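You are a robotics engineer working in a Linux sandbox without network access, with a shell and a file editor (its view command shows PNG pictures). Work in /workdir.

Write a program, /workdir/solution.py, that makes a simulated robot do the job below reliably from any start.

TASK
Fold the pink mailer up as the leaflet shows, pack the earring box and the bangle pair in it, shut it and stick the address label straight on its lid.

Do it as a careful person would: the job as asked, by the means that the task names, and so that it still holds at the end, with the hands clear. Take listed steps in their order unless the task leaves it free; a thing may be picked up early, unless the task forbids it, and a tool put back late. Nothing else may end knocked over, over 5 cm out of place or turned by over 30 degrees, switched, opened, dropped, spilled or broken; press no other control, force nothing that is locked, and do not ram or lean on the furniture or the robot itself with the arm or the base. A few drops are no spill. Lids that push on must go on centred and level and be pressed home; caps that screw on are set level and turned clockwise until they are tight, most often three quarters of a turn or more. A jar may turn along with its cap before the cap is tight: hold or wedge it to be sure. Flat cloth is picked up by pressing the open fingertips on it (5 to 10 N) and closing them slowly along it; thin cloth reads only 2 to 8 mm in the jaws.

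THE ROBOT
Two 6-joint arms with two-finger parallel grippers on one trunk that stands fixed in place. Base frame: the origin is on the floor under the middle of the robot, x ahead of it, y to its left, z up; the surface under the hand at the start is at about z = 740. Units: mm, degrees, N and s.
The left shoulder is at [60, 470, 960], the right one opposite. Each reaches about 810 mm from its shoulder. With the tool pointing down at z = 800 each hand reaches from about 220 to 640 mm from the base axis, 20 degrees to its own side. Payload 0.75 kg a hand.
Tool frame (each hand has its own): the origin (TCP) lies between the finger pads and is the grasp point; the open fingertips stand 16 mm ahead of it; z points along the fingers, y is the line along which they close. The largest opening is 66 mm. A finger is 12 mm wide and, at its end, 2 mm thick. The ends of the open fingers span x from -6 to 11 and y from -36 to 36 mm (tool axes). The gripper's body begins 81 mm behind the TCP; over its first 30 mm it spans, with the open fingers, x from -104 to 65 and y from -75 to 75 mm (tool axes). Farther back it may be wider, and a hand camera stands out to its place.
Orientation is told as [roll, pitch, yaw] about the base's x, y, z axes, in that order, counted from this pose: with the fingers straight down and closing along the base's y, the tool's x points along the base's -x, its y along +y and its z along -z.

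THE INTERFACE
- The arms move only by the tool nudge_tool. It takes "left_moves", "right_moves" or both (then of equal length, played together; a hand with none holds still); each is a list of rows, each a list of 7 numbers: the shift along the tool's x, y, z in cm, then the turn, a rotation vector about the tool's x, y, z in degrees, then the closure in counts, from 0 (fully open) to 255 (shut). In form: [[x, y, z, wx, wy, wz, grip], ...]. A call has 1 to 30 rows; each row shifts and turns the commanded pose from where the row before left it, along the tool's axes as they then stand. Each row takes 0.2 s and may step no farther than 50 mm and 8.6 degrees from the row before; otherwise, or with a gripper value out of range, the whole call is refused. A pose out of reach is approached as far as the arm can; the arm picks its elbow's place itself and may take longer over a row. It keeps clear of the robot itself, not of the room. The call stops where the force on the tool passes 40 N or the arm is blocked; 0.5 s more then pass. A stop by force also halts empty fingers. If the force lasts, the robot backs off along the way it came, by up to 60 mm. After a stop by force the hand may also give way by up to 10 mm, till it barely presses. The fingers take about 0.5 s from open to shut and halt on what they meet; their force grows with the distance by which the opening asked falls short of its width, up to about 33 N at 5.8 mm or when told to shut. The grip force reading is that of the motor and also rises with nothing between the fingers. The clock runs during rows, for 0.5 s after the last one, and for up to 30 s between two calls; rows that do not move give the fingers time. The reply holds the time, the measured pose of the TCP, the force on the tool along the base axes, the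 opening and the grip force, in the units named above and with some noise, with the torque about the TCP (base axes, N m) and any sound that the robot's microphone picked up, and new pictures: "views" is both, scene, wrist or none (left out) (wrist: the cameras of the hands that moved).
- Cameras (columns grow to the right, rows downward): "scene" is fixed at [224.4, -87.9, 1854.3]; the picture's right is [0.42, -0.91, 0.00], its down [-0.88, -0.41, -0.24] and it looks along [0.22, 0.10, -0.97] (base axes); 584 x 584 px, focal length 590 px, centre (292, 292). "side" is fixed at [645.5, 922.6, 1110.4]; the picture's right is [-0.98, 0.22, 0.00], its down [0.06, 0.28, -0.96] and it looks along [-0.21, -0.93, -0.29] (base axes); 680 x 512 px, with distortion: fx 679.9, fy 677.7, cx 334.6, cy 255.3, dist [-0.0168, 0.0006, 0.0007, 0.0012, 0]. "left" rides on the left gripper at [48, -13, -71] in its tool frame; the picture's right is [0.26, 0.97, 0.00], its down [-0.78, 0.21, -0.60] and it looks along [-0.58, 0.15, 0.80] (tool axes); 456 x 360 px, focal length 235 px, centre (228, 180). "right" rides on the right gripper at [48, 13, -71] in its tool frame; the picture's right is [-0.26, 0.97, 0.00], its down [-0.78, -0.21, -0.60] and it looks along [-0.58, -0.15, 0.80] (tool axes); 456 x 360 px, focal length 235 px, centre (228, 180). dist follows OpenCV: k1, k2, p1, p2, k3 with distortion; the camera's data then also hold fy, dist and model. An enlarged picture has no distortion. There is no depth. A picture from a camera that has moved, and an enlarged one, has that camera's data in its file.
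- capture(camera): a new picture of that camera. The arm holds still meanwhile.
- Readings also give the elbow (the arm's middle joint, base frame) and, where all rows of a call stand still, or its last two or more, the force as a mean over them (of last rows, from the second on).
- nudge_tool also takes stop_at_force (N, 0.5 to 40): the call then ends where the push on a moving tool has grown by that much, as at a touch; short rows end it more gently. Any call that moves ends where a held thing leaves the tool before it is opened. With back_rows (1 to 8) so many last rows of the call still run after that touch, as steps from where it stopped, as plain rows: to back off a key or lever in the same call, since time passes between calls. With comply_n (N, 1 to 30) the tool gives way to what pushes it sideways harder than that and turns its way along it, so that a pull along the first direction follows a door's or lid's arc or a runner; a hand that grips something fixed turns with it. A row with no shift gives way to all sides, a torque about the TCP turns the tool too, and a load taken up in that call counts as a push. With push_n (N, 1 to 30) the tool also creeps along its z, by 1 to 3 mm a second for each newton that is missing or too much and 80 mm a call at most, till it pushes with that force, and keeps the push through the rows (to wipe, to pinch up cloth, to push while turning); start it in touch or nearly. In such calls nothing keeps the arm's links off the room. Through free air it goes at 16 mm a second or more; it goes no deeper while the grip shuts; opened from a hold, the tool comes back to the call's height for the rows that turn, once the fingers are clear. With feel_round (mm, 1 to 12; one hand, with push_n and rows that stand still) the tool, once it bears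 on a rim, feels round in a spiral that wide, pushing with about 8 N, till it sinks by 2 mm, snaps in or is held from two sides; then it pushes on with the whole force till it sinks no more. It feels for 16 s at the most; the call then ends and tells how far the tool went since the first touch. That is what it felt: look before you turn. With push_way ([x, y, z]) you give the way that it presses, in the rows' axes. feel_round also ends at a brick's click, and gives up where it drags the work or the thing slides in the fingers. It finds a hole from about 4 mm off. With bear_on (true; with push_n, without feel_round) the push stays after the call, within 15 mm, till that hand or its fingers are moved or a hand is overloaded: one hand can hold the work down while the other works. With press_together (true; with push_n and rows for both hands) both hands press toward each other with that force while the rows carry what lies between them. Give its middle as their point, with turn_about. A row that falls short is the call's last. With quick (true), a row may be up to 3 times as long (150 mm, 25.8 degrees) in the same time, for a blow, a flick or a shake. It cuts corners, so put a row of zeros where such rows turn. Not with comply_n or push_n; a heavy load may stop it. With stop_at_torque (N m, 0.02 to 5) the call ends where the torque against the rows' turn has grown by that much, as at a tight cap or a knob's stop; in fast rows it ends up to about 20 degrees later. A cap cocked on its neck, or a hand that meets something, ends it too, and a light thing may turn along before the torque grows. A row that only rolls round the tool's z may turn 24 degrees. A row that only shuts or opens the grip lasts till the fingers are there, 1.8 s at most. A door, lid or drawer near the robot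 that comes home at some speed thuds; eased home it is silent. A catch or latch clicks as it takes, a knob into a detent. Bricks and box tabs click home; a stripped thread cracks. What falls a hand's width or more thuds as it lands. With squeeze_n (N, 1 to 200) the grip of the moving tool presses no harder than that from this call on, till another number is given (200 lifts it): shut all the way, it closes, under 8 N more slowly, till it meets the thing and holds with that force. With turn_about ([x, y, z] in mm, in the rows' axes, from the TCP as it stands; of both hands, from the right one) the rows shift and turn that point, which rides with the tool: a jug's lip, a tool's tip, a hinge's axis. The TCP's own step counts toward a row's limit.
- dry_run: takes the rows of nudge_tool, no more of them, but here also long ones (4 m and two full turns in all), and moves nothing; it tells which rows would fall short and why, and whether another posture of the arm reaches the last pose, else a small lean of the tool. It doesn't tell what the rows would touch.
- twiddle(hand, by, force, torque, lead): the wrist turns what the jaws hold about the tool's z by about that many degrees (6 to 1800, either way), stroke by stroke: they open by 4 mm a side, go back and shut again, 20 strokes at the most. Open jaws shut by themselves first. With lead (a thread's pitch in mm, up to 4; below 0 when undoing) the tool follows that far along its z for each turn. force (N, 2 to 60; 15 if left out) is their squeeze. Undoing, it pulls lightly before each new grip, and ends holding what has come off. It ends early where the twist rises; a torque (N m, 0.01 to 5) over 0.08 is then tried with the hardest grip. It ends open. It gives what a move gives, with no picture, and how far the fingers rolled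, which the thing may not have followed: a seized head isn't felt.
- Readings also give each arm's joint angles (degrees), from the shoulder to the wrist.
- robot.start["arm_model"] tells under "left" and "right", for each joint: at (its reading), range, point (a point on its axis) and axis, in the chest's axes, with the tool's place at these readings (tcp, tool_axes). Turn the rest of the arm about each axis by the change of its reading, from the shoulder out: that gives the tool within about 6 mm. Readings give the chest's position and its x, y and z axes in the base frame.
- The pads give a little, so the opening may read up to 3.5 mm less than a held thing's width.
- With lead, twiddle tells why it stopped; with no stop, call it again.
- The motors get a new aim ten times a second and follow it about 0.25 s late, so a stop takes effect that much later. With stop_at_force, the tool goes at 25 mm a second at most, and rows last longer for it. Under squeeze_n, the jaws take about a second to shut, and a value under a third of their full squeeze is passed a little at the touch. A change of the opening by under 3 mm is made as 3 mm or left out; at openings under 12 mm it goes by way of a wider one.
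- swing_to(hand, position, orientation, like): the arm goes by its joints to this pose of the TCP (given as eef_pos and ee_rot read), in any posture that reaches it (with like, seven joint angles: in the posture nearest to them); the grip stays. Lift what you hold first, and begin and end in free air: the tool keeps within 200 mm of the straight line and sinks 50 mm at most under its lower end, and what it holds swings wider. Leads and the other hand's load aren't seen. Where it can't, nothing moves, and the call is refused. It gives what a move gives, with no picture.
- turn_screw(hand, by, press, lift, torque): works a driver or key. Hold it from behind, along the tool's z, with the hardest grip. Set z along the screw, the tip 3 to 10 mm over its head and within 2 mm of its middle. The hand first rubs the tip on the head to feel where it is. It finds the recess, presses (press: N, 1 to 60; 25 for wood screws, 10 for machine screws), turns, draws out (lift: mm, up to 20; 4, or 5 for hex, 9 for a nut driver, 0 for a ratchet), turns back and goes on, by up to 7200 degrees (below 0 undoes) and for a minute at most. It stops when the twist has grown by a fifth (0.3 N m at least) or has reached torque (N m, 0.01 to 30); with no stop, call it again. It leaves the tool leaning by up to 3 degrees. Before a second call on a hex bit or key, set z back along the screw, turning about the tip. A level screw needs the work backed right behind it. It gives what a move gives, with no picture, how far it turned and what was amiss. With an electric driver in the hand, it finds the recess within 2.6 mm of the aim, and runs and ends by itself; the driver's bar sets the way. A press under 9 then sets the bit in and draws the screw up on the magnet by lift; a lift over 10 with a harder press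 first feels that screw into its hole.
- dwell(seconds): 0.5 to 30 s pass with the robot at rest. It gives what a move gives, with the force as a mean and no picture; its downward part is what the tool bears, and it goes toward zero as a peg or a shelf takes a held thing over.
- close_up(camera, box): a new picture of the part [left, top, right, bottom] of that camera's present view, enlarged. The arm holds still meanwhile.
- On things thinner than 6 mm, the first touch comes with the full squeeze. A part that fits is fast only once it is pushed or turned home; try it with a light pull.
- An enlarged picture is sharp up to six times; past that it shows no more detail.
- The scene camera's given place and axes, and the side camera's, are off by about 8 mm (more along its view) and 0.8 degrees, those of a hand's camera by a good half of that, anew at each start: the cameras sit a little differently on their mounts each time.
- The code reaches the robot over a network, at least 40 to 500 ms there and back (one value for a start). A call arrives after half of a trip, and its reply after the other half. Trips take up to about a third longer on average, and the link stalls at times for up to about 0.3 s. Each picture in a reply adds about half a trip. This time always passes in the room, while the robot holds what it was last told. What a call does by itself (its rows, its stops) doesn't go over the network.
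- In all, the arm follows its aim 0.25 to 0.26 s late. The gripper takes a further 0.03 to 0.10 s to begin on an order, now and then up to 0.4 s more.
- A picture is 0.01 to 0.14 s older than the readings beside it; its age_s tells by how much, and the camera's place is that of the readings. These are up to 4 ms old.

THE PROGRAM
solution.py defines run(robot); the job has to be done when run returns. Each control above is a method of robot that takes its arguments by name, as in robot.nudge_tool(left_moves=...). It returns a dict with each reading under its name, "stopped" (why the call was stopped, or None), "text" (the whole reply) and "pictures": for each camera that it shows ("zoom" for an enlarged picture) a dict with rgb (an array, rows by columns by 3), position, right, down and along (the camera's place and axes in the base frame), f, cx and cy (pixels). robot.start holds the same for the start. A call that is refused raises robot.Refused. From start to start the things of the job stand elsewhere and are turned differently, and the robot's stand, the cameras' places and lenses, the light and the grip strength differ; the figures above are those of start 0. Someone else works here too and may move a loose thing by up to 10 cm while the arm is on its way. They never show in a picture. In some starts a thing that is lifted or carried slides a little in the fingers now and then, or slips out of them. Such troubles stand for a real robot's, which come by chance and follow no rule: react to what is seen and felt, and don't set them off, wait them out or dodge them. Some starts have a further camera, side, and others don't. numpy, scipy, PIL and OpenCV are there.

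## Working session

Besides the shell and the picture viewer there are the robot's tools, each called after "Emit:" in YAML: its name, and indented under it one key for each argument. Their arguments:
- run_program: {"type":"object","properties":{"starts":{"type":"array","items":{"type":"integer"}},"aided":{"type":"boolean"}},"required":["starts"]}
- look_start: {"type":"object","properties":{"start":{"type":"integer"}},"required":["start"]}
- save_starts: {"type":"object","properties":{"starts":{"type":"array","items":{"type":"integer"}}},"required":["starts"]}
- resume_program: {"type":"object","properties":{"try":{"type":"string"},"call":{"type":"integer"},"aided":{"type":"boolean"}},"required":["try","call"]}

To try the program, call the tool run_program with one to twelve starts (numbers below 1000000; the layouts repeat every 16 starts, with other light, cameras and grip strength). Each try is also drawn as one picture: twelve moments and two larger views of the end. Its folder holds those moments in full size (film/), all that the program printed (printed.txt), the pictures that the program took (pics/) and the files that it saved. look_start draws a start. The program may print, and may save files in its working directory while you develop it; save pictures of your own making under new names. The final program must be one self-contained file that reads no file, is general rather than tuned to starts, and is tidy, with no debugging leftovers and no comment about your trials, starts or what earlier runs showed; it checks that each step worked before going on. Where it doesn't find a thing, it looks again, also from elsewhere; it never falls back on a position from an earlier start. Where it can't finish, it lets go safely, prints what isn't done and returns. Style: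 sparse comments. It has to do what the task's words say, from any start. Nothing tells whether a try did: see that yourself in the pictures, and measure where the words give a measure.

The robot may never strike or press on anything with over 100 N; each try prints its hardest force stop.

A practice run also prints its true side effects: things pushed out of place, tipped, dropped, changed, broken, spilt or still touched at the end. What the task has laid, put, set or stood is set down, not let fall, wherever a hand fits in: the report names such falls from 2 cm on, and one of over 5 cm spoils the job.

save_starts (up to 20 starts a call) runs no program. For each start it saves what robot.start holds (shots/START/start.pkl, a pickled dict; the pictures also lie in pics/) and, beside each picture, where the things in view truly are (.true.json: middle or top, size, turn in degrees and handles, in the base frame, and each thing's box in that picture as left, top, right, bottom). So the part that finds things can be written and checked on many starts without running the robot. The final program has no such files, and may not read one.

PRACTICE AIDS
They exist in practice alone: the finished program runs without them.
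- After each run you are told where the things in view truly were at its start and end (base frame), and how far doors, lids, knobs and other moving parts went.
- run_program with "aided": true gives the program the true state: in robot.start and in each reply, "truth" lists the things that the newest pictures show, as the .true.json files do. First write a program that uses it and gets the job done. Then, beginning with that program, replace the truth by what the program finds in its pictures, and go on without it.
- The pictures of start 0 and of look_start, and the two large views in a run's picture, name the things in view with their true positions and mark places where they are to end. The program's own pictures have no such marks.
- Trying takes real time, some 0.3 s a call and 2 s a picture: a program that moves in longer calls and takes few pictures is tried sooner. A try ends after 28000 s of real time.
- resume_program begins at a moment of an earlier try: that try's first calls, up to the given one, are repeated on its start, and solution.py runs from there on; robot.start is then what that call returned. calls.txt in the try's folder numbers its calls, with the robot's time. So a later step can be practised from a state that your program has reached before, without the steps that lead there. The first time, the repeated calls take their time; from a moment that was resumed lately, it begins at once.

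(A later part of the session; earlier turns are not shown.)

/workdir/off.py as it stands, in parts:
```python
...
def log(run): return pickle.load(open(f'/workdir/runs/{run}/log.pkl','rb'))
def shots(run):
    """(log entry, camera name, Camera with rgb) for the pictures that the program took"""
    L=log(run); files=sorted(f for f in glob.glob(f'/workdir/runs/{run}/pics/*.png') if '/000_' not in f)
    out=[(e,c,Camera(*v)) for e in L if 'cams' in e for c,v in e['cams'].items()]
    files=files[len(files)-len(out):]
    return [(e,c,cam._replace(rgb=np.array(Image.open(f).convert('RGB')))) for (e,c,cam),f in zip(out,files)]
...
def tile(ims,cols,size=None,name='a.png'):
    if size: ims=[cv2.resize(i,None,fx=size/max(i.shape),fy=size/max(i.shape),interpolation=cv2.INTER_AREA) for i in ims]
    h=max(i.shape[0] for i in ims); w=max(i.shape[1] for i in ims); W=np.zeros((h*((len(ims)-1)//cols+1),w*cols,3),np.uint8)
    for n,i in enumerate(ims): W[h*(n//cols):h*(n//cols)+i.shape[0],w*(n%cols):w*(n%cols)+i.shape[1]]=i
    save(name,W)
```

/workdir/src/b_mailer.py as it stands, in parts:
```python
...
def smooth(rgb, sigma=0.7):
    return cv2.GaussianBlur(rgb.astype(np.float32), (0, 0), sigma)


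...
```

Emit:
run_program:
  starts: [16,17,18,21,25,27,31,44]
  aided: true

```text
start 16: the program ran to its end; ended at 16 s after 14 calls; force stops 0; side effects: none; picture: runs/042_start16/film.png
truly, at the start (base frame, mm): pink mailer middle [354.0, 76.0, 741.0], turned -108.0 degrees; earring box middle [540.0, 393.0, 760.0], turned 6.0 degrees; pink mailer inside top [357.0, 74.0, 743.0], turned -108.0 degrees; bangle pair middle [540.0, 288.0, 761.0], turned 0.0 degrees; address label middle [378.0, -346.0, 815.0], turned -68.0 degrees; pink mailer left outer wall middle [389.0, 185.0, 741.0], turned to -0.0 degrees (shut 90.0, open 0.0); pink mailer left wall top middle [400.0, 218.0, 741.0], turned to -0.0 degrees (shut 90.0, open 0.0); pink mailer left front ear middle [308.0, 198.0, 741.0], turned to -0.0 degrees (shut 90.0, open 0.0); pink mailer left inner wall middle [411.0, 250.0, 741.0], turned to -0.0 degrees (shut 90.0, open 0.0); pink mailer right wall top middle [307.0, -67.0, 741.0], turned to -0.0 degrees (shut 90.0, open 0.0); pink mailer right outer wall middle [318.0, -34.0, 741.0], turned to -0.0 degrees (shut 90.0, open 0.0); pink mailer right inner wall middle [296.0, -99.0, 741.0], turned to -0.0 degrees (shut 90.0, open 0.0); pink mailer left back ear middle [463.0, 148.0, 741.0], turned to 0.0 degrees (shut 90.0, open 0.0); pink mailer right front ear middle [244.0, 4.0, 741.0], turned to -0.0 degrees (shut 90.0, open 0.0); pink mailer front wall middle [275.0, 101.0, 741.0], turned to 0.0 degrees (shut 90.0, open 0.0); pink mailer right back ear middle [399.0, -47.0, 741.0], turned to 0.0 degrees (shut 90.0, open 0.0)
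truly, at the end (base frame, mm): pink mailer middle [354.0, 76.0, 741.0], turned -108.0 degrees; earring box middle [540.0, 393.0, 760.0], turned 6.0 degrees; pink mailer inside top [357.0, 74.0, 743.0], turned -108.0 degrees; bangle pair middle [540.0, 288.0, 761.0], turned 0.0 degrees; address label middle [378.0, -346.0, 815.0], turned -68.0 degrees; order board middle [540.0, 338.0, 745.0], turned 0.0 degrees; pink mailer left inner wall middle [411.0, 250.0, 741.0], turned to -0.0 degrees (shut 90.0, open 0.0); pink mailer left wall top middle [400.0, 218.0, 741.0], turned to -0.0 degrees (shut 90.0, open 0.0); pink mailer left back ear middle [463.0, 148.0, 741.0], turned to 0.0 degrees (shut 90.0, open 0.0); label feeder middle [422.0, -328.0, 777.0], turned -68.0 degrees; pink mailer left outer wall middle [389.0, 185.0, 741.0], turned to -0.0 degrees (shut 90.0, open 0.0); pink mailer left lid wing middle [539.0, 115.0, 741.0], turned to 0.0 degrees (shut 90.0, open 0.0); pink mailer left front ear middle [308.0, 198.0, 741.0], turned to -0.0 degrees (shut 90.0, open 0.0); pink mailer back wall middle [433.0, 50.0, 741.0], turned to -0.0 degrees (shut 90.0, open 0.0); pink mailer lid middle [510.0, 24.0, 741.0], turned to -0.0 degrees (shut 90.0, open 0.0); pink mailer tuck flap middle [584.0, 0.0, 741.0], turned to -0.0 degrees (shut 90.0, open 0.0)
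truly, parts that move: pink mailer left outer wall turns from 90 (shut) to 0 (open) degrees: -0 at the start, -0 to -0 on the way, -0 at the end; pink mailer left wall top turns from 90 (shut) to 0 (open) degrees: -0 at the start, -0 to -0 on the way, -0 at the end; pink mailer left front ear turns from 90 (shut) to 0 (open) degrees: -0 at the start, -0 to -0 on the way, -0 at the end; pink mailer left inner wall turns from 90 (shut) to 0 (open) degrees: -0 at the start, -0 to -0 on the way, -0 at the end; pink mailer right wall top turns from 90 (shut) to 0 (open) degrees: -0 at the start, -0 to -0 on the way, -0 at the end; pink mailer right outer wall turns from 90 (shut) to 0 (open) degrees: -0 at the start, -0 to -0 on the way, -0 at the end; pink mailer right inner wall turns from 90 (shut) to 0 (open) degrees: -0 at the start, -0 to -0 on the way, -0 at the end; pink mailer left back ear turns from 90 (shut) to 0 (open) degrees: 0 at the start, 0 to 0 on the way, 0 at the end

start 17: the program ran to its end; ended at 12 s after 14 calls; force stops 0; side effects: none; picture: runs/042_start17/film.png
truly, at the start (base frame, mm): pink mailer middle [290.0, 32.0, 741.0], turned -78.0 degrees; earring box middle [358.0, 451.0, 760.0], turned -30.0 degrees; pink mailer inside top [294.0, 33.0, 743.0], turned -78.0 degrees; bangle pair middle [297.0, 365.0, 761.0], turned -36.0 degrees; address label middle [396.0, -325.0, 815.0], turned -67.0 degrees; pink mailer front wall middle [209.0, 14.0, 741.0], turned to 0.0 degrees (shut 90.0, open 0.0); pink mailer right outer wall middle [315.0, -81.0, 741.0], turned to -0.0 degrees (shut 90.0, open 0.0); pink mailer right front ear middle [232.0, -86.0, 741.0], turned to -0.0 degrees (shut 90.0, open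 0.0); pink mailer back wall middle [371.0, 50.0, 741.0], turned to -0.0 degrees (shut 90.0, open 0.0); pink mailer right wall top middle [322.0, -115.0, 741.0], turned to -0.0 degrees (shut 90.0, open 0.0); pink mailer right back ear middle [392.0, -51.0, 741.0], turned to 0.0 degrees (shut 90.0, open 0.0); pink mailer right inner wall middle [330.0, -148.0, 741.0], turned to -0.0 degrees (shut 90.0, open 0.0); pink mailer left outer wall middle [265.0, 144.0, 741.0], turned to -0.0 degrees (shut 90.0, open 0.0); pink mailer left front ear middle [188.0, 114.0, 741.0], turned to -0.0 degrees (shut 90.0, open 0.0); pink mailer left back ear middle [348.0, 149.0, 741.0], turned to 0.0 degrees (shut 90.0, open 0.0); pink mailer lid middle [451.0, 67.0, 741.0], turned to -0.0 degrees (shut 90.0, open 0.0)
truly, at the end (base frame, mm): pink mailer middle [290.0, 32.0, 741.0], turned -78.0 degrees; earring box middle [358.0, 451.0, 760.0], turned -30.0 degrees; pink mailer inside top [294.0, 33.0, 743.0], turned -78.0 degrees; bangle pair middle [297.0, 365.0, 761.0], turned -36.0 degrees; address label middle [396.0, -325.0, 815.0], turned -67.0 degrees; order board middle [326.0, 406.0, 745.0], turned -36.0 degrees; label feeder middle [440.0, -306.0, 777.0], turned -67.0 degrees; pink mailer left inner wall middle [251.0, 211.0, 741.0], turned to -0.0 degrees (shut 90.0, open 0.0); pink mailer left wall top middle [258.0, 178.0, 741.0], turned to -0.0 degrees (shut 90.0, open 0.0); pink mailer left outer wall middle [265.0, 144.0, 741.0], turned to -0.0 degrees (shut 90.0, open 0.0); pink mailer left back ear middle [348.0, 149.0, 741.0], turned to 0.0 degrees (shut 90.0, open 0.0); pink mailer right inner wall middle [330.0, -148.0, 741.0], turned to -0.0 degrees (shut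 90.0, open 0.0); pink mailer left lid wing middle [430.0, 160.0, 741.0], turned to 0.0 degrees (shut 90.0, open 0.0); pink mailer left front ear middle [188.0, 114.0, 741.0], turned to -0.0 degrees (shut 90.0, open 0.0); pink mailer right wall top middle [322.0, -115.0, 741.0], turned to -0.0 degrees (shut 90.0, open 0.0); pink mailer right outer wall middle [315.0, -81.0, 741.0], turned to -0.0 degrees (shut 90.0, open 0.0)
truly, parts that move: pink mailer front wall turns from 90 (shut) to 0 (open) degrees: 0 at the start, 0 to 0 on the way, 0 at the end; pink mailer right outer wall turns from 90 (shut) to 0 (open) degrees: -0 at the start, -0 to -0 on the way, -0 at the end; pink mailer right front ear turns from 90 (shut) to 0 (open) degrees: -0 at the start, -0 to -0 on the way, -0 at the end; pink mailer back wall turns from 90 (shut) to 0 (open) degrees: -0 at the start, -0 to -0 on the way, -0 at the end; pink mailer right wall top turns from 90 (shut) to 0 (open) degrees: -0 at the start, -0 to -0 on the way, -0 at the end; pink mailer right back ear turns from 90 (shut) to 0 (open) degrees: 0 at the start, 0 to 0 on the way, 0 at the end; pink mailer right inner wall turns from 90 (shut) to 0 (open) degrees: -0 at the start, -0 to -0 on the way, -0 at the end; pink mailer left outer wall turns from 90 (shut) to 0 (open) degrees: -0 at the start, -0 to -0 on the way, -0 at the end

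start 18: the program ran to its end; ended at 13 s after 14 calls; force stops 0; side effects: none; picture: runs/042_start18/film.png
truly, at the start (base frame, mm): pink mailer middle [357.0, 43.0, 741.0], turned -62.0 degrees; earring box middle [422.0, 333.0, 760.0], turned 138.0 degrees; pink mailer inside top [361.0, 45.0, 743.0], turned -62.0 degrees; bangle pair middle [500.0, 403.0, 761.0], turned 132.0 degrees; address label middle [389.0, -361.0, 815.0], turned -53.0 degrees; pink mailer right front ear middle [334.0, -86.0, 741.0], turned to -0.0 degrees (shut 90.0, open 0.0); pink mailer front wall middle [285.0, 4.0, 741.0], turned to 0.0 degrees (shut 90.0, open 0.0); pink mailer right outer wall middle [412.0, -58.0, 741.0], turned to -0.0 degrees (shut 90.0, open 0.0); pink mailer right wall top middle [428.0, -89.0, 741.0], turned to -0.0 degrees (shut 90.0, open 0.0); pink mailer left front ear middle [237.0, 95.0, 741.0], turned to -0.0 degrees (shut 90.0, open 0.0); pink mailer left inner wall middle [271.0, 205.0, 741.0], turned to -0.0 degrees (shut 90.0, open 0.0); pink mailer left wall top middle [287.0, 175.0, 741.0], turned to -0.0 degrees (shut 90.0, open 0.0); pink mailer right inner wall middle [444.0, -119.0, 741.0], turned to -0.0 degrees (shut 90.0, open 0.0); pink mailer left back ear middle [381.0, 172.0, 741.0], turned to 0.0 degrees (shut 90.0, open 0.0); pink mailer left outer wall middle [303.0, 145.0, 741.0], turned to -0.0 degrees (shut 90.0, open 0.0); pink mailer right back ear middle [478.0, -9.0, 741.0], turned to 0.0 degrees (shut 90.0, open 0.0)
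truly, at the end (base frame, mm): pink mailer middle [357.0, 43.0, 741.0], turned -62.0 degrees; earring box middle [422.0, 333.0, 760.0], turned 138.0 degrees; pink mailer inside top [361.0, 45.0, 743.0], turned -62.0 degrees; bangle pair middle [500.0, 403.0, 761.0], turned 132.0 degrees; address label middle [389.0, -361.0, 815.0], turned -53.0 degrees; order board middle [463.0, 369.0, 745.0], turned 132.0 degrees; label feeder middle [427.0, -332.0, 777.0], turned -53.0 degrees; pink mailer left lid wing middle [458.0, 204.0, 741.0], turned to 0.0 degrees (shut 90.0, open 0.0); pink mailer left back ear middle [381.0, 172.0, 741.0], turned to 0.0 degrees (shut 90.0, open 0.0); pink mailer tuck flap middle [571.0, 157.0, 741.0], turned to -0.0 degrees (shut 90.0, open 0.0); pink mailer lid middle [503.0, 121.0, 741.0], turned to -0.0 degrees (shut 90.0, open 0.0); pink mailer left inner wall middle [271.0, 205.0, 741.0], turned to -0.0 degrees (shut 90.0, open 0.0); pink mailer left wall top middle [287.0, 175.0, 741.0], turned to -0.0 degrees (shut 90.0, open 0.0); pink mailer left outer wall middle [303.0, 145.0, 741.0], turned to -0.0 degrees (shut 90.0, open 0.0); pink mailer right inner wall middle [444.0, -119.0, 741.0], turned to -0.0 degrees (shut 90.0, open 0.0); pink mailer back wall middle [431.0, 82.0, 741.0], turned to -0.0 degrees (shut 90.0, open 0.0)
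truly, parts that move: pink mailer right front ear turns from 90 (shut) to 0 (open) degrees: -0 at the start, -0 to -0 on the way, -0 at the end; pink mailer front wall turns from 90 (shut) to 0 (open) degrees: 0 at the start, 0 to 0 on the way, 0 at the end; pink mailer right outer wall turns from 90 (shut) to 0 (open) degrees: -0 at the start, -0 to -0 on the way, -0 at the end; pink mailer right wall top turns from 90 (shut) to 0 (open) degrees: -0 at the start, -0 to -0 on the way, -0 at the end; pink mailer left front ear turns from 90 (shut) to 0 (open) degrees: -0 at the start, -0 to -0 on the way, -0 at the end; pink mailer left inner wall turns from 90 (shut) to 0 (open) degrees: -0 at the start, -0 to -0 on the way, -0 at the end; pink mailer left wall top turns from 90 (shut) to 0 (open) degrees: -0 at the start, -0 to -0 on the way, -0 at the end; pink mailer right inner wall turns from 90 (shut) to 0 (open) degrees: -0 at the start, -0 to -0 on the way, -0 at the end

start 21: the program ran to its end; ended at 13 s after 14 calls; force stops 0; side effects: none; picture: runs/042_start21/film.png
truly, at the start (base frame, mm): pink mailer middle [293.0, -3.0, 741.0], turned -112.0 degrees; earring box middle [311.0, 377.0, 760.0], turned 159.0 degrees; pink mailer inside top [297.0, -5.0, 743.0], turned -112.0 degrees; bangle pair middle [359.0, 471.0, 761.0], turned 153.0 degrees; address label middle [336.0, -275.0, 815.0], turned -105.0 degrees; pink mailer front wall middle [217.0, 28.0, 741.0], turned to 0.0 degrees (shut 90.0, open 0.0); pink mailer back wall middle [370.0, -35.0, 741.0], turned to -0.0 degrees (shut 90.0, open 0.0); pink mailer right outer wall middle [249.0, -110.0, 741.0], turned to -0.0 degrees (shut 90.0, open 0.0);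 pink mailer right front ear middle [179.0, -67.0, 741.0], turned to -0.0 degrees (shut 90.0, open 0.0); pink mailer right back ear middle [330.0, -129.0, 741.0], turned to 0.0 degrees (shut 90.0, open 0.0); pink mailer right wall top middle [236.0, -142.0, 741.0], turned to -0.0 degrees (shut 90.0, open 0.0); pink mailer left outer wall middle [337.0, 103.0, 741.0], turned to -0.0 degrees (shut 90.0, open 0.0); pink mailer left front ear middle [256.0, 122.0, 741.0], turned to -0.0 degrees (shut 90.0, open 0.0); pink mailer left back ear middle [407.0, 61.0, 741.0], turned to 0.0 degrees (shut 90.0, open 0.0); pink mailer left inner wall middle [363.0, 167.0, 741.0], turned to -0.0 degrees (shut 90.0, open 0.0); pink mailer right inner wall middle [223.0, -173.0, 741.0], turned to -0.0 degrees (shut 90.0, open 0.0)
truly, at the end (base frame, mm): pink mailer middle [293.0, -3.0, 741.0], turned -112.0 degrees; earring box middle [311.0, 377.0, 760.0], turned 159.0 degrees; pink mailer inside top [297.0, -5.0, 743.0], turned -112.0 degrees; bangle pair middle [359.0, 471.0, 761.0], turned 153.0 degrees; address label middle [336.0, -275.0, 815.0], turned -105.0 degrees; order board middle [336.0, 426.0, 745.0], turned 153.0 degrees; label feeder middle [383.0, -288.0, 777.0], turned -105.0 degrees; pink mailer right inner wall middle [223.0, -173.0, 741.0], turned to -0.0 degrees (shut 90.0, open 0.0); pink mailer right back ear middle [330.0, -129.0, 741.0], turned to 0.0 degrees (shut 90.0, open 0.0); pink mailer right lid wing middle [409.0, -154.0, 741.0], turned to 0.0 degrees (shut 90.0, open 0.0); pink mailer right wall top middle [236.0, -142.0, 741.0], turned to -0.0 degrees (shut 90.0, open 0.0); pink mailer right outer wall middle [249.0, -110.0, 741.0], turned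 to -0.0 degrees (shut 90.0, open 0.0); pink mailer lid middle [445.0, -66.0, 741.0], turned to -0.0 degrees (shut 90.0, open 0.0); pink mailer left inner wall middle [363.0, 167.0, 741.0], turned to -0.0 degrees (shut 90.0, open 0.0); pink mailer back wall middle [370.0, -35.0, 741.0], turned to -0.0 degrees (shut 90.0, open 0.0); pink mailer right front ear middle [179.0, -67.0, 741.0], turned to -0.0 degrees (shut 90.0, open 0.0)
truly, parts that move: pink mailer front wall turns from 90 (shut) to 0 (open) degrees: 0 at the start, 0 to 0 on the way, 0 at the end; pink mailer back wall turns from 90 (shut) to 0 (open) degrees: -0 at the start, -0 to -0 on the way, -0 at the end; pink mailer right outer wall turns from 90 (shut) to 0 (open) degrees: -0 at the start, -0 to -0 on the way, -0 at the end; pink mailer right front ear turns from 90 (shut) to 0 (open) degrees: -0 at the start, -0 to -0 on the way, -0 at the end; pink mailer right back ear turns from 90 (shut) to 0 (open) degrees: 0 at the start, 0 to 0 on the way, 0 at the end; pink mailer right wall top turns from 90 (shut) to 0 (open) degrees: -0 at the start, -0 to -0 on the way, -0 at the end; pink mailer left outer wall turns from 90 (shut) to 0 (open) degrees: -0 at the start, -0 to -0 on the way, -0 at the end; pink mailer left front ear turns from 90 (shut) to 0 (open) degrees: -0 at the start, -0 to -0 on the way, -0 at the end

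start 25: the program ran to its end; ended at 17 s after 14 calls; force stops 0; side effects: none; picture: runs/042_start25/film.png
truly, at the start (base frame, mm): pink mailer middle [270.0, 81.0, 741.0], turned -93.0 degrees; earring box middle [455.0, 411.0, 760.0], turned -32.0 degrees; pink mailer inside top [274.0, 81.0, 743.0], turned -93.0 degrees; bangle pair middle [390.0, 328.0, 761.0], turned -38.0 degrees; address label middle [372.0, -315.0, 815.0], turned -104.0 degrees; order board middle [421.0, 368.0, 745.0], turned -38.0 degrees; pink mailer right outer wall middle [263.0, -34.0, 741.0], turned to -0.0 degrees (shut 90.0, open 0.0); pink mailer right wall top middle [261.0, -69.0, 741.0], turned to -0.0 degrees (shut 90.0, open 0.0); pink mailer right back ear middle [345.0, -26.0, 741.0], turned to 0.0 degrees (shut 90.0, open 0.0); pink mailer right inner wall middle [259.0, -103.0, 741.0], turned to -0.0 degrees (shut 90.0, open 0.0); pink mailer right front ear middle [182.0, -17.0, 741.0], turned to -0.0 degrees (shut 90.0, open 0.0); pink mailer back wall middle [353.0, 76.0, 741.0], turned to -0.0 degrees (shut 90.0, open 0.0); pink mailer right lid wing middle [428.0, -23.0, 741.0], turned to 0.0 degrees (shut 90.0, open 0.0); pink mailer front wall middle [187.0, 86.0, 741.0], turned to 0.0 degrees (shut 90.0, open 0.0); pink mailer lid middle [434.0, 71.0, 741.0], turned to -0.0 degrees (shut 90.0, open 0.0); pink mailer left inner wall middle [280.0, 264.0, 741.0], turned to -0.0 degrees (shut 90.0, open 0.0)
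truly, at the end (base frame, mm): pink mailer middle [270.0, 81.0, 741.0], turned -93.0 degrees; earring box middle [455.0, 411.0, 760.0], turned -32.0 degrees; pink mailer inside top [274.0, 81.0, 743.0], turned -93.0 degrees; bangle pair middle [390.0, 328.0, 761.0], turned -38.0 degrees; address label middle [372.0, -315.0, 815.0], turned -104.0 degrees; order board middle [421.0, 368.0, 745.0], turned -38.0 degrees; pink mailer left inner wall middle [280.0, 264.0, 741.0], turned to -0.0 degrees (shut 90.0, open 0.0); pink mailer left wall top middle [278.0, 231.0, 741.0], turned to -0.0 degrees (shut 90.0, open 0.0); label feeder middle [418.0, -327.0, 777.0], turned -104.0 degrees; pink mailer left back ear middle [357.0, 179.0, 741.0], turned to 0.0 degrees (shut 90.0, open 0.0); pink mailer left outer wall middle [276.0, 196.0, 741.0], turned to -0.0 degrees (shut 90.0, open 0.0); pink mailer left lid wing middle [439.0, 166.0, 741.0], turned to 0.0 degrees (shut 90.0, open 0.0); pink mailer left front ear middle [194.0, 188.0, 741.0], turned to -0.0 degrees (shut 90.0, open 0.0); pink mailer back wall middle [353.0, 76.0, 741.0], turned to -0.0 degrees (shut 90.0, open 0.0); pink mailer lid middle [434.0, 71.0, 741.0], turned to -0.0 degrees (shut 90.0, open 0.0); pink mailer right inner wall middle [259.0, -103.0, 741.0], turned to -0.0 degrees (shut 90.0, open 0.0)
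truly, parts that move: pink mailer right outer wall turns from 90 (shut) to 0 (open) degrees: -0 at the start, -0 to -0 on the way, -0 at the end; pink mailer right wall top turns from 90 (shut) to 0 (open) degrees: -0 at the start, -0 to -0 on the way, -0 at the end; pink mailer right back ear turns from 90 (shut) to 0 (open) degrees: 0 at the start, 0 to 0 on the way, 0 at the end; pink mailer right inner wall turns from 90 (shut) to 0 (open) degrees: -0 at the start, -0 to -0 on the way, -0 at the end; pink mailer right front ear turns from 90 (shut) to 0 (open) degrees: -0 at the start, -0 to -0 on the way, -0 at the end; pink mailer back wall turns from 90 (shut) to 0 (open) degrees: -0 at the start, -0 to -0 on the way, -0 at the end; pink mailer right lid wing turns from 90 (shut) to 0 (open) degrees: 0 at the start, 0 to 0 on the way, 0 at the end; pink mailer front wall turns from 90 (shut) to 0 (open) degrees: 0 at the start, 0 to 0 on the way, 0 at the end

start 27: the program ran to its end; ended at 15 s after 14 calls; force stops 0; side effects: none; picture: runs/042_start27/film.png
truly, at the start (base frame, mm): pink mailer middle [358.0, 52.0, 741.0], turned -80.0 degrees; earring box middle [325.0, 413.0, 760.0], turned 73.0 degrees; pink mailer inside top [362.0, 52.0, 743.0], turned -80.0 degrees; bangle pair middle [422.0, 371.0, 761.0], turned 67.0 degrees; address label middle [362.0, -293.0, 815.0], turned -72.0 degrees; order board middle [376.0, 391.0, 745.0], turned 67.0 degrees; pink mailer left inner wall middle [325.0, 232.0, 741.0], turned to -0.0 degrees (shut 90.0, open 0.0); pink mailer left wall top middle [331.0, 199.0, 741.0], turned to -0.0 degrees (shut 90.0, open 0.0); pink mailer right front ear middle [296.0, -64.0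, 741.0], turned to -0.0 degrees (shut 90.0, open 0.0); pink mailer front wall middle [276.0, 37.0, 741.0], turned to 0.0 degrees (shut 90.0, open 0.0); pink mailer left back ear middle [420.0, 167.0, 741.0], turned to 0.0 degrees (shut 90.0, open 0.0); pink mailer left lid wing middle [502.0, 175.0, 741.0], turned to 0.0 degrees (shut 90.0, open 0.0); pink mailer right outer wall middle [378.0, -62.0, 741.0], turned to -0.0 degrees (shut 90.0, open 0.0); pink mailer left outer wall middle [337.0, 165.0, 741.0], turned to -0.0 degrees (shut 90.0, open 0.0); pink mailer right wall top middle [385.0, -96.0, 741.0], turned to -0.0 degrees (shut 90.0, open 0.0); pink mailer right inner wall middle [391.0, -129.0, 741.0], turned to -0.0 degrees (shut 90.0, open 0.0)
truly, at the end (base frame, mm): pink mailer middle [358.0, 52.0, 741.0], turned -80.0 degrees; earring box middle [325.0, 413.0, 760.0], turned 73.0 degrees; pink mailer inside top [362.0, 52.0, 743.0], turned -80.0 degrees; bangle pair middle [422.0, 371.0, 761.0], turned 67.0 degrees; address label middle [362.0, -293.0, 815.0], turned -72.0 degrees; order board middle [376.0, 391.0, 745.0], turned 67.0 degrees; label feeder middle [407.0, -279.0, 777.0], turned -72.0 degrees; pink mailer left inner wall middle [325.0, 232.0, 741.0], turned to -0.0 degrees (shut 90.0, open 0.0); pink mailer left wall top middle [331.0, 199.0, 741.0], turned to -0.0 degrees (shut 90.0, open 0.0); pink mailer left back ear middle [420.0, 167.0, 741.0], turned to 0.0 degrees (shut 90.0, open 0.0); pink mailer left outer wall middle [337.0, 165.0, 741.0], turned to -0.0 degrees (shut 90.0, open 0.0); pink mailer left lid wing middle [502.0, 175.0, 741.0], turned to 0.0 degrees (shut 90.0, open 0.0); pink mailer right inner wall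 middle [391.0, -129.0, 741.0], turned to -0.0 degrees (shut 90.0, open 0.0); pink mailer left front ear middle [259.0, 138.0, 741.0], turned to -0.0 degrees (shut 90.0, open 0.0); pink mailer right wall top middle [385.0, -96.0, 741.0], turned to -0.0 degrees (shut 90.0, open 0.0); pink mailer right front ear middle [296.0, -64.0, 741.0], turned to -0.0 degrees (shut 90.0, open 0.0)
truly, parts that move: pink mailer left inner wall turns from 90 (shut) to 0 (open) degrees: -0 at the start, -0 to -0 on the way, -0 at the end; pink mailer left wall top turns from 90 (shut) to 0 (open) degrees: -0 at the start, -0 to -0 on the way, -0 at the end; pink mailer right front ear turns from 90 (shut) to 0 (open) degrees: -0 at the start, -0 to -0 on the way, -0 at the end; pink mailer front wall turns from 90 (shut) to 0 (open) degrees: 0 at the start, 0 to 0 on the way, 0 at the end; pink mailer left back ear turns from 90 (shut) to 0 (open) degrees: 0 at the start, 0 to 0 on the way, 0 at the end; pink mailer left lid wing turns from 90 (shut) to 0 (open) degrees: 0 at the start, 0 to 0 on the way, 0 at the end; pink mailer right outer wall turns from 90 (shut) to 0 (open) degrees: -0 at the start, -0 to -0 on the way, -0 at the end; pink mailer left outer wall turns from 90 (shut) to 0 (open) degrees: -0 at the start, -0 to -0 on the way, -0 at the end

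start 31: the program ran to its end; ended at 15 s after 14 calls; force stops 0; side effects: none; picture: runs/042_start31/film.png
truly, at the start (base frame, mm): pink mailer middle [382.0, -135.0, 741.0], turned -109.0 degrees; earring box middle [479.0, 177.0, 760.0], turned -115.0 degrees; pink mailer inside top [386.0, -137.0, 743.0], turned -109.0 degrees; bangle pair middle [388.0, 230.0, 761.0], turned -121.0 degrees; address label middle [429.0, -462.0, 815.0], turned -114.0 degrees; pink mailer right outer wall middle [345.0, -244.0, 741.0], turned to -0.0 degrees (shut 90.0, open 0.0); pink mailer right wall top middle [334.0, -278.0, 741.0], turned to -0.0 degrees (shut 90.0, open 0.0); pink mailer left front ear middle [338.0, -12.0, 741.0], turned to -0.0 degrees (shut 90.0, open 0.0); pink mailer right back ear middle [427.0, -259.0, 741.0], turned to 0.0 degrees (shut 90.0, open 0.0); pink mailer right inner wall middle [324.0, -310.0, 741.0], turned to -0.0 degrees (shut 90.0, open 0.0); pink mailer right front ear middle [272.0, -207.0, 741.0], turned to -0.0 degrees (shut 90.0, open 0.0); pink mailer back wall middle [461.0, -162.0, 741.0], turned to -0.0 degrees (shut 90.0, open 0.0); pink mailer front wall middle [304.0, -109.0, 741.0], turned to 0.0 degrees (shut 90.0, open 0.0); pink mailer left wall top middle [430.0, 7.0, 741.0], turned to -0.0 degrees (shut 90.0, open 0.0); pink mailer left outer wall middle [419.0, -26.0, 741.0], turned to -0.0 degrees (shut 90.0, open 0.0); pink mailer left inner wall middle [441.0, 39.0, 741.0], turned to -0.0 degrees (shut 90.0, open 0.0)
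truly, at the end (base frame, mm): pink mailer middle [382.0, -135.0, 741.0], turned -109.0 degrees; earring box middle [479.0, 177.0, 760.0], turned -115.0 degrees; pink mailer inside top [386.0, -137.0, 743.0], turned -109.0 degrees; bangle pair middle [388.0, 230.0, 761.0], turned -121.0 degrees; address label middle [429.0, -462.0, 815.0], turned -114.0 degrees; order board middle [431.0, 205.0, 745.0], turned -121.0 degrees; label feeder middle [473.0, -482.0, 777.0], turned -114.0 degrees; pink mailer left inner wall middle [441.0, 39.0, 741.0], turned to -0.0 degrees (shut 90.0, open 0.0); pink mailer left wall top middle [430.0, 7.0, 741.0], turned to -0.0 degrees (shut 90.0, open 0.0); pink mailer left front ear middle [338.0, -12.0, 741.0], turned to -0.0 degrees (shut 90.0, open 0.0); pink mailer right inner wall middle [324.0, -310.0, 741.0], turned to -0.0 degrees (shut 90.0, open 0.0); pink mailer left outer wall middle [419.0, -26.0, 741.0], turned to -0.0 degrees (shut 90.0, open 0.0); pink mailer right wall top middle [334.0, -278.0, 741.0], turned to -0.0 degrees (shut 90.0, open 0.0); pink mailer right back ear middle [427.0, -259.0, 741.0], turned to 0.0 degrees (shut 90.0, open 0.0); pink mailer right lid wing middle [508.0, -278.0, 741.0], turned to 0.0 degrees (shut 90.0, open 0.0); pink mailer right outer wall middle [345.0, -244.0, 741.0], turned to -0.0 degrees (shut 90.0, open 0.0)
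truly, parts that move: pink mailer right outer wall turns from 90 (shut) to 0 (open) degrees: -0 at the start, -0 to -0 on the way, -0 at the end; pink mailer right wall top turns from 90 (shut) to 0 (open) degrees: -0 at the start, -0 to -0 on the way, -0 at the end; pink mailer left front ear turns from 90 (shut) to 0 (open) degrees: -0 at the start, -0 to -0 on the way, -0 at the end; pink mailer right back ear turns from 90 (shut) to 0 (open) degrees: 0 at the start, 0 to 0 on the way, 0 at the end; pink mailer right inner wall turns from 90 (shut) to 0 (open) degrees: -0 at the start, -0 to -0 on the way, -0 at the end; pink mailer right front ear turns from 90 (shut) to 0 (open) degrees: -0 at the start, -0 to -0 on the way, -0 at the end; pink mailer back wall turns from 90 (shut) to 0 (open) degrees: -0 at the start, -0 to -0 on the way, -0 at the end; pink mailer front wall turns from 90 (shut) to 0 (open) degrees: 0 at the start, 0 to 0 on the way, 0 at the end

start 44: the program ran to its end; ended at 14 s after 14 calls; force stops 0; side effects: none; picture: runs/042_start44/film.png
truly, at the start (base frame, mm): pink mailer middle [327.0, -100.0, 741.0], turned -82.0 degrees; earring box middle [389.0, 270.0, 760.0], turned 100.0 degrees; pink mailer inside top [331.0, -100.0, 743.0], turned -82.0 degrees; bangle pair middle [494.0, 279.0, 761.0], turned 94.0 degrees; address label middle [332.0, -434.0, 815.0], turned -100.0 degrees; pink mailer left inner wall middle [300.0, 82.0, 741.0], turned to -0.0 degrees (shut 90.0, open 0.0); pink mailer left wall top middle [305.0, 48.0, 741.0], turned to -0.0 degrees (shut 90.0, open 0.0); pink mailer right wall top middle [348.0, -249.0, 741.0], turned to -0.0 degrees (shut 90.0, open 0.0);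 pink mailer right inner wall middle [353.0, -282.0, 741.0], turned to -0.0 degrees (shut 90.0, open 0.0); pink mailer right back ear middle [422.0, -190.0, 741.0], turned to 0.0 degrees (shut 90.0, open 0.0); pink mailer right outer wall middle [343.0, -214.0, 741.0], turned to -0.0 degrees (shut 90.0, open 0.0); pink mailer left outer wall middle [310.0, 13.0, 741.0], turned to -0.0 degrees (shut 90.0, open 0.0); pink mailer left back ear middle [392.0, 13.0, 741.0], turned to 0.0 degrees (shut 90.0, open 0.0); label feeder middle [379.0, -442.0, 777.0], turned -100.0 degrees; pink mailer right lid wing middle [503.0, -170.0, 741.0], turned to 0.0 degrees (shut 90.0, open 0.0); pink mailer right front ear middle [261.0, -214.0, 741.0], turned to -0.0 degrees (shut 90.0, open 0.0)
truly, at the end (base frame, mm): pink mailer middle [327.0, -100.0, 741.0], turned -82.0 degrees; earring box middle [389.0, 270.0, 760.0], turned 100.0 degrees; pink mailer inside top [331.0, -100.0, 743.0], turned -82.0 degrees; bangle pair middle [494.0, 279.0, 761.0], turned 94.0 degrees; address label middle [332.0, -434.0, 815.0], turned -100.0 degrees; order board middle [444.0, 275.0, 745.0], turned 94.0 degrees; label feeder middle [379.0, -442.0, 777.0], turned -100.0 degrees; pink mailer right inner wall middle [353.0, -282.0, 741.0], turned to -0.0 degrees (shut 90.0, open 0.0); pink mailer left lid wing middle [475.0, 18.0, 741.0], turned to 0.0 degrees (shut 90.0, open 0.0); pink mailer left inner wall middle [300.0, 82.0, 741.0], turned to -0.0 degrees (shut 90.0, open 0.0); pink mailer right wall top middle [348.0, -249.0, 741.0], turned to -0.0 degrees (shut 90.0, open 0.0); pink mailer left back ear middle [392.0, 13.0, 741.0], turned to 0.0 degrees (shut 90.0, open 0.0);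 pink mailer left wall top middle [305.0, 48.0, 741.0], turned to -0.0 degrees (shut 90.0, open 0.0); pink mailer right outer wall middle [343.0, -214.0, 741.0], turned to -0.0 degrees (shut 90.0, open 0.0); pink mailer right front ear middle [261.0, -214.0, 741.0], turned to -0.0 degrees (shut 90.0, open 0.0); pink mailer left outer wall middle [310.0, 13.0, 741.0], turned to -0.0 degrees (shut 90.0, open 0.0)
truly, parts that move: pink mailer left inner wall turns from 90 (shut) to 0 (open) degrees: -0 at the start, -0 to -0 on the way, -0 at the end; pink mailer left wall top turns from 90 (shut) to 0 (open) degrees: -0 at the start, -0 to -0 on the way, -0 at the end; pink mailer right wall top turns from 90 (shut) to 0 (open) degrees: -0 at the start, -0 to -0 on the way, -0 at the end; pink mailer right inner wall turns from 90 (shut) to 0 (open) degrees: -0 at the start, -0 to -0 on the way, -0 at the end; pink mailer right back ear turns from 90 (shut) to 0 (open) degrees: 0 at the start, 0 to 0 on the way, 0 at the end; pink mailer right outer wall turns from 90 (shut) to 0 (open) degrees: -0 at the start, -0 to -0 on the way, -0 at the end; pink mailer left outer wall turns from 90 (shut) to 0 (open) degrees: -0 at the start, -0 to -0 on the way, -0 at the end; pink mailer left back ear turns from 90 (shut) to 0 (open) degrees: 0 at the start, 0 to 0 on the way, 0 at the end
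```

```bash
cd /workdir; cat runs/042_*/notes.txt 2>/dev/null; python3 - <<'E'
from off import *
ims=[]
for n in (16,17,18,21,25,27,31,44):
    S=shots(f'042_start{n}'); ims+=[c.rgb for e,k,c in S]+[np.zeros((9,9,3),np.uint8)]*(6-len(S))
tile(ims,6,250)
E
```

```text
(no output)
```

View /workdir/a.png

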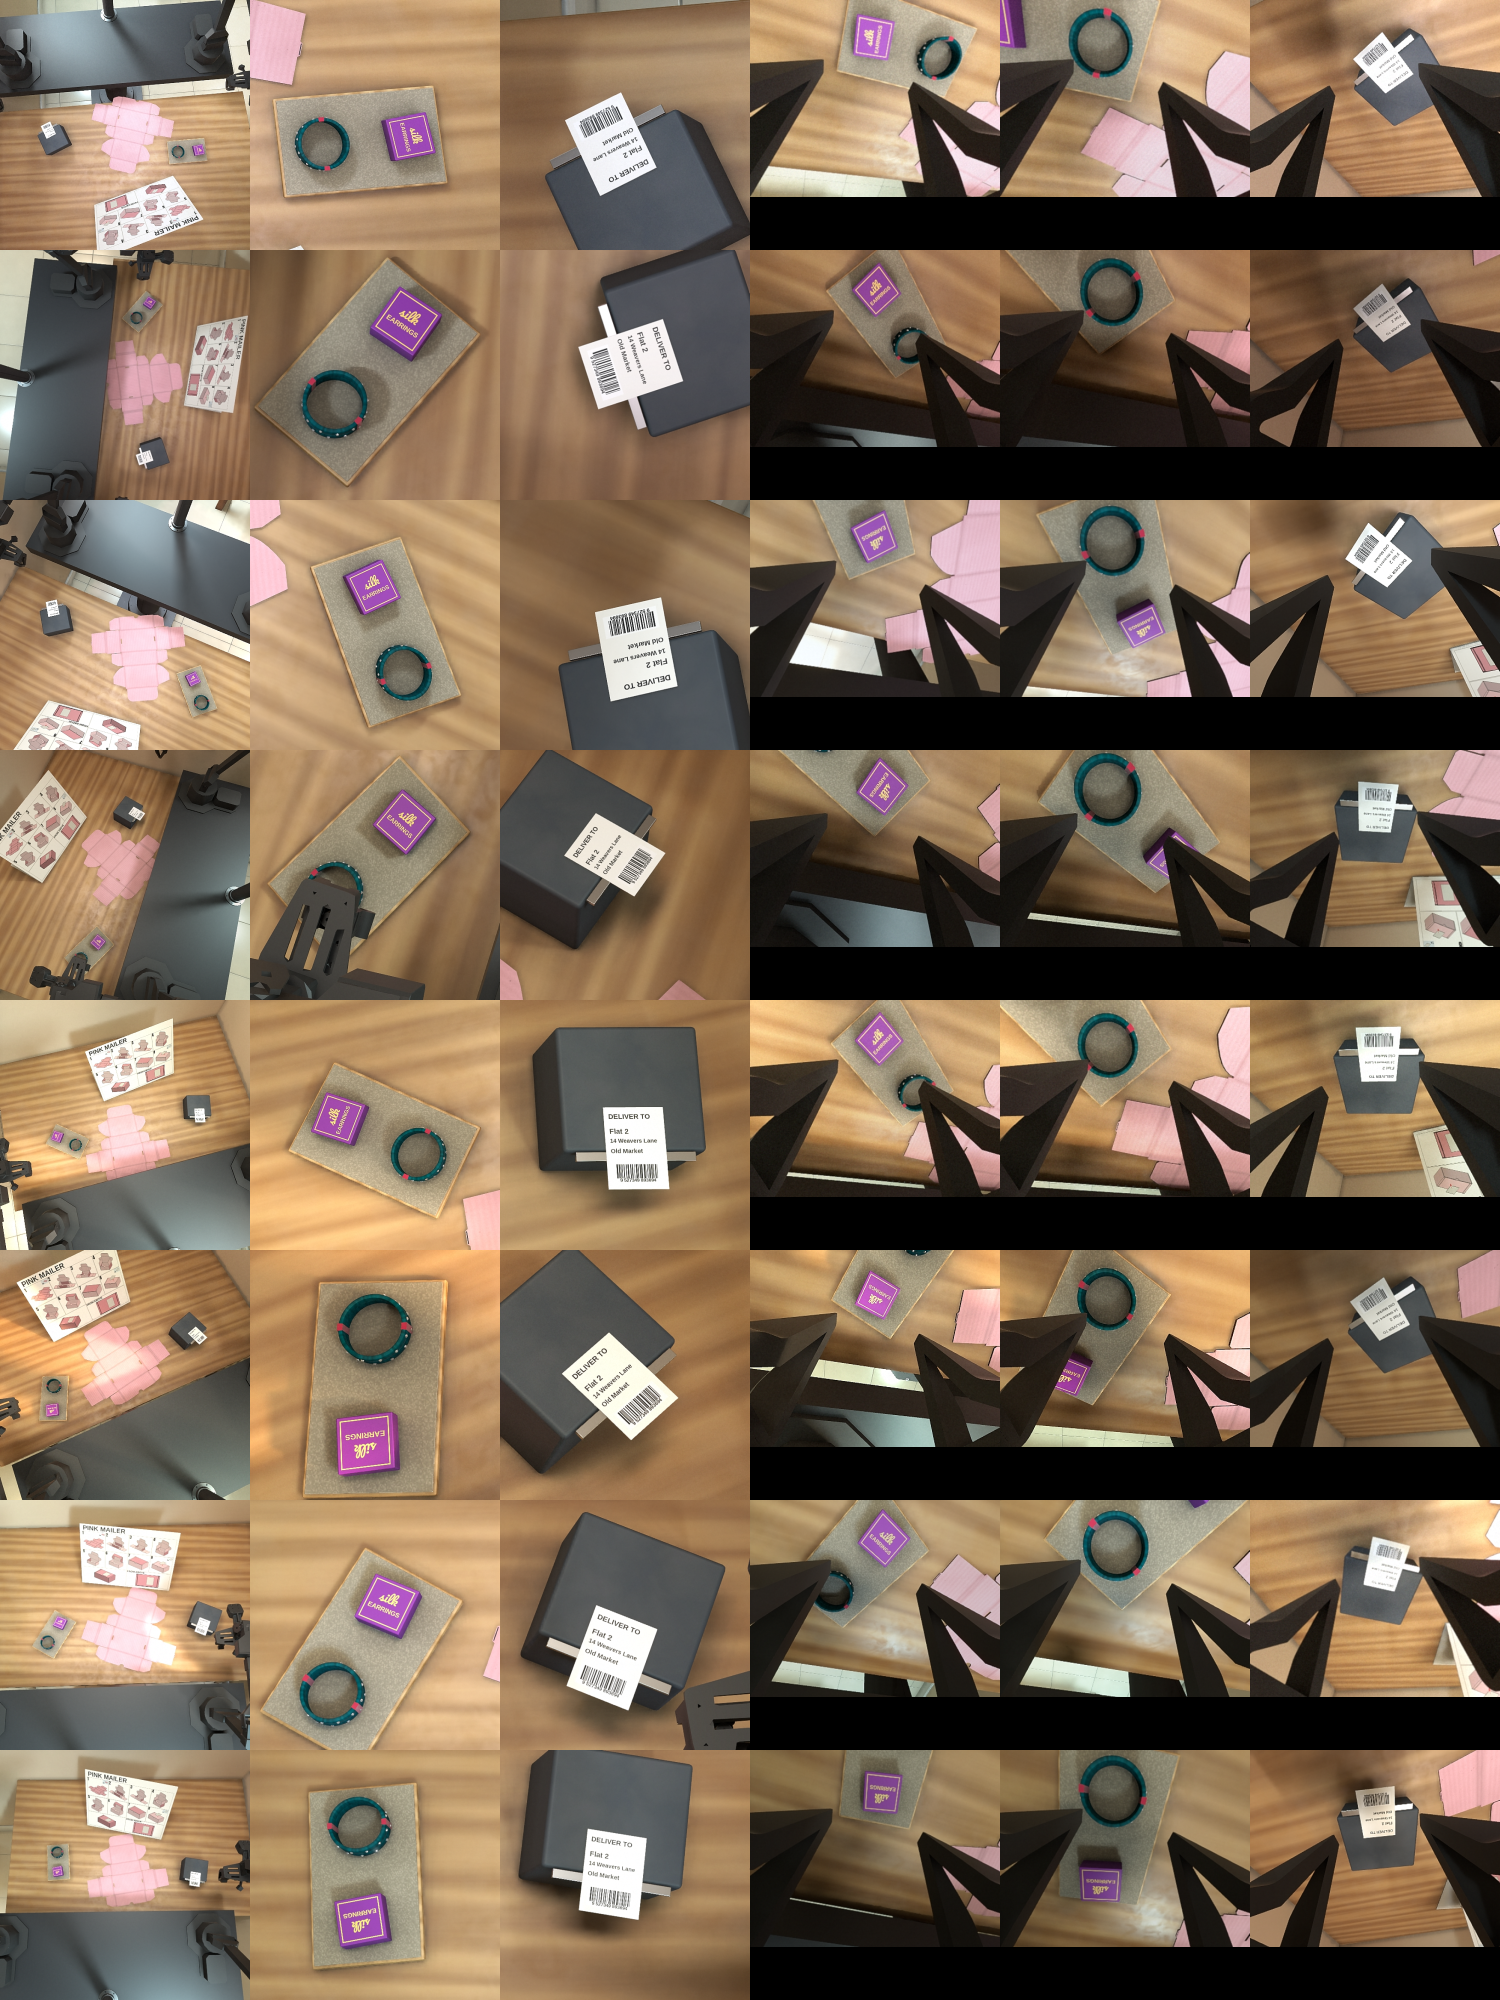

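```bash
cd /workdir; python3 - <<'E'
from off import *
ims=[]
for n in range(16):
    S=pickle.load(open(f'shots/{n}/start.pkl','rb')); print(n,np.round(S['pictures']['scene']['position']),round(S['pictures']['scene']['f']),S['pictures']['scene']['rgb'].shape[:2],end=' | ')
for n in (16,17,18,21,25,27,31,44):
    S=shots(f'042_start{n}'); print(n,np.round(S[0][2].p))
    for k in (0,1,3,4):
        r,g,b=np.moveaxis(np.log(smooth(S[k][2].rgb)+12),-1,0)
        p=np.minimum(r,b)-g; t=np.minimum(g,b)-r
        im=np.zeros(r.shape+(3,),np.uint8); im[p>.2]=(90,0,0); im[p>.3]=(170,0,0); im[p>.4]=(255,120,120); im[p>.55]=(255,255,255)
        im[t>.2]=(0,70,0); im[t>.3]=(0,0,255); im[t>.4]=(0,200,0); im[t>.6]=(200,255,0)
        ims.append(im)
tile(ims,8,230)
E
```

```text
0 [ 224.  -88. 1854.] 590 (584, 584) | 1 [  42.  -32. 1785.] 426 (584, 584) | 2 [  94.   97. 1824.] 561 (584, 584) | 3 [  96.  170. 2087.] 705 (584, 584) | 4 [ 540.  159. 1774.] 531 (584, 584) | 5 [ -51.  375. 2098.] 734 (584, 584) | 6 [ 168. -146. 1798.] 549 (584, 584) | 7 [  49. -161. 1776.] 520 (584, 584) | 8 [ 220.  -25. 1788.] 476 (584, 584) | 9 [  28.  103. 1771.] 575 (584, 584) | 10 [ 238.  -71. 1794.] 489 (584, 584) | 11 [ 147.  282. 1780.] 480 (584, 584) | 12 [  10.  -79. 1744.] 445 (584, 584) | 13 [-167.  147. 2093.] 637 (584, 584) | 14 [ 112.  201. 1762.] 589 (584, 584) | 15 [  39. -420. 2085.] 743 (584, 584) | 16 [ 573.    9. 1869.]
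17 [ 285.  -80. 2176.]
18 [ 514.   63. 1883.]
21 [ 216.  344. 1802.]
25 [ 222.  112. 1816.]
27 [  86.  191. 1780.]
31 [  74.  -92. 2135.]
44 [ 183.  -65. 1797.]
```

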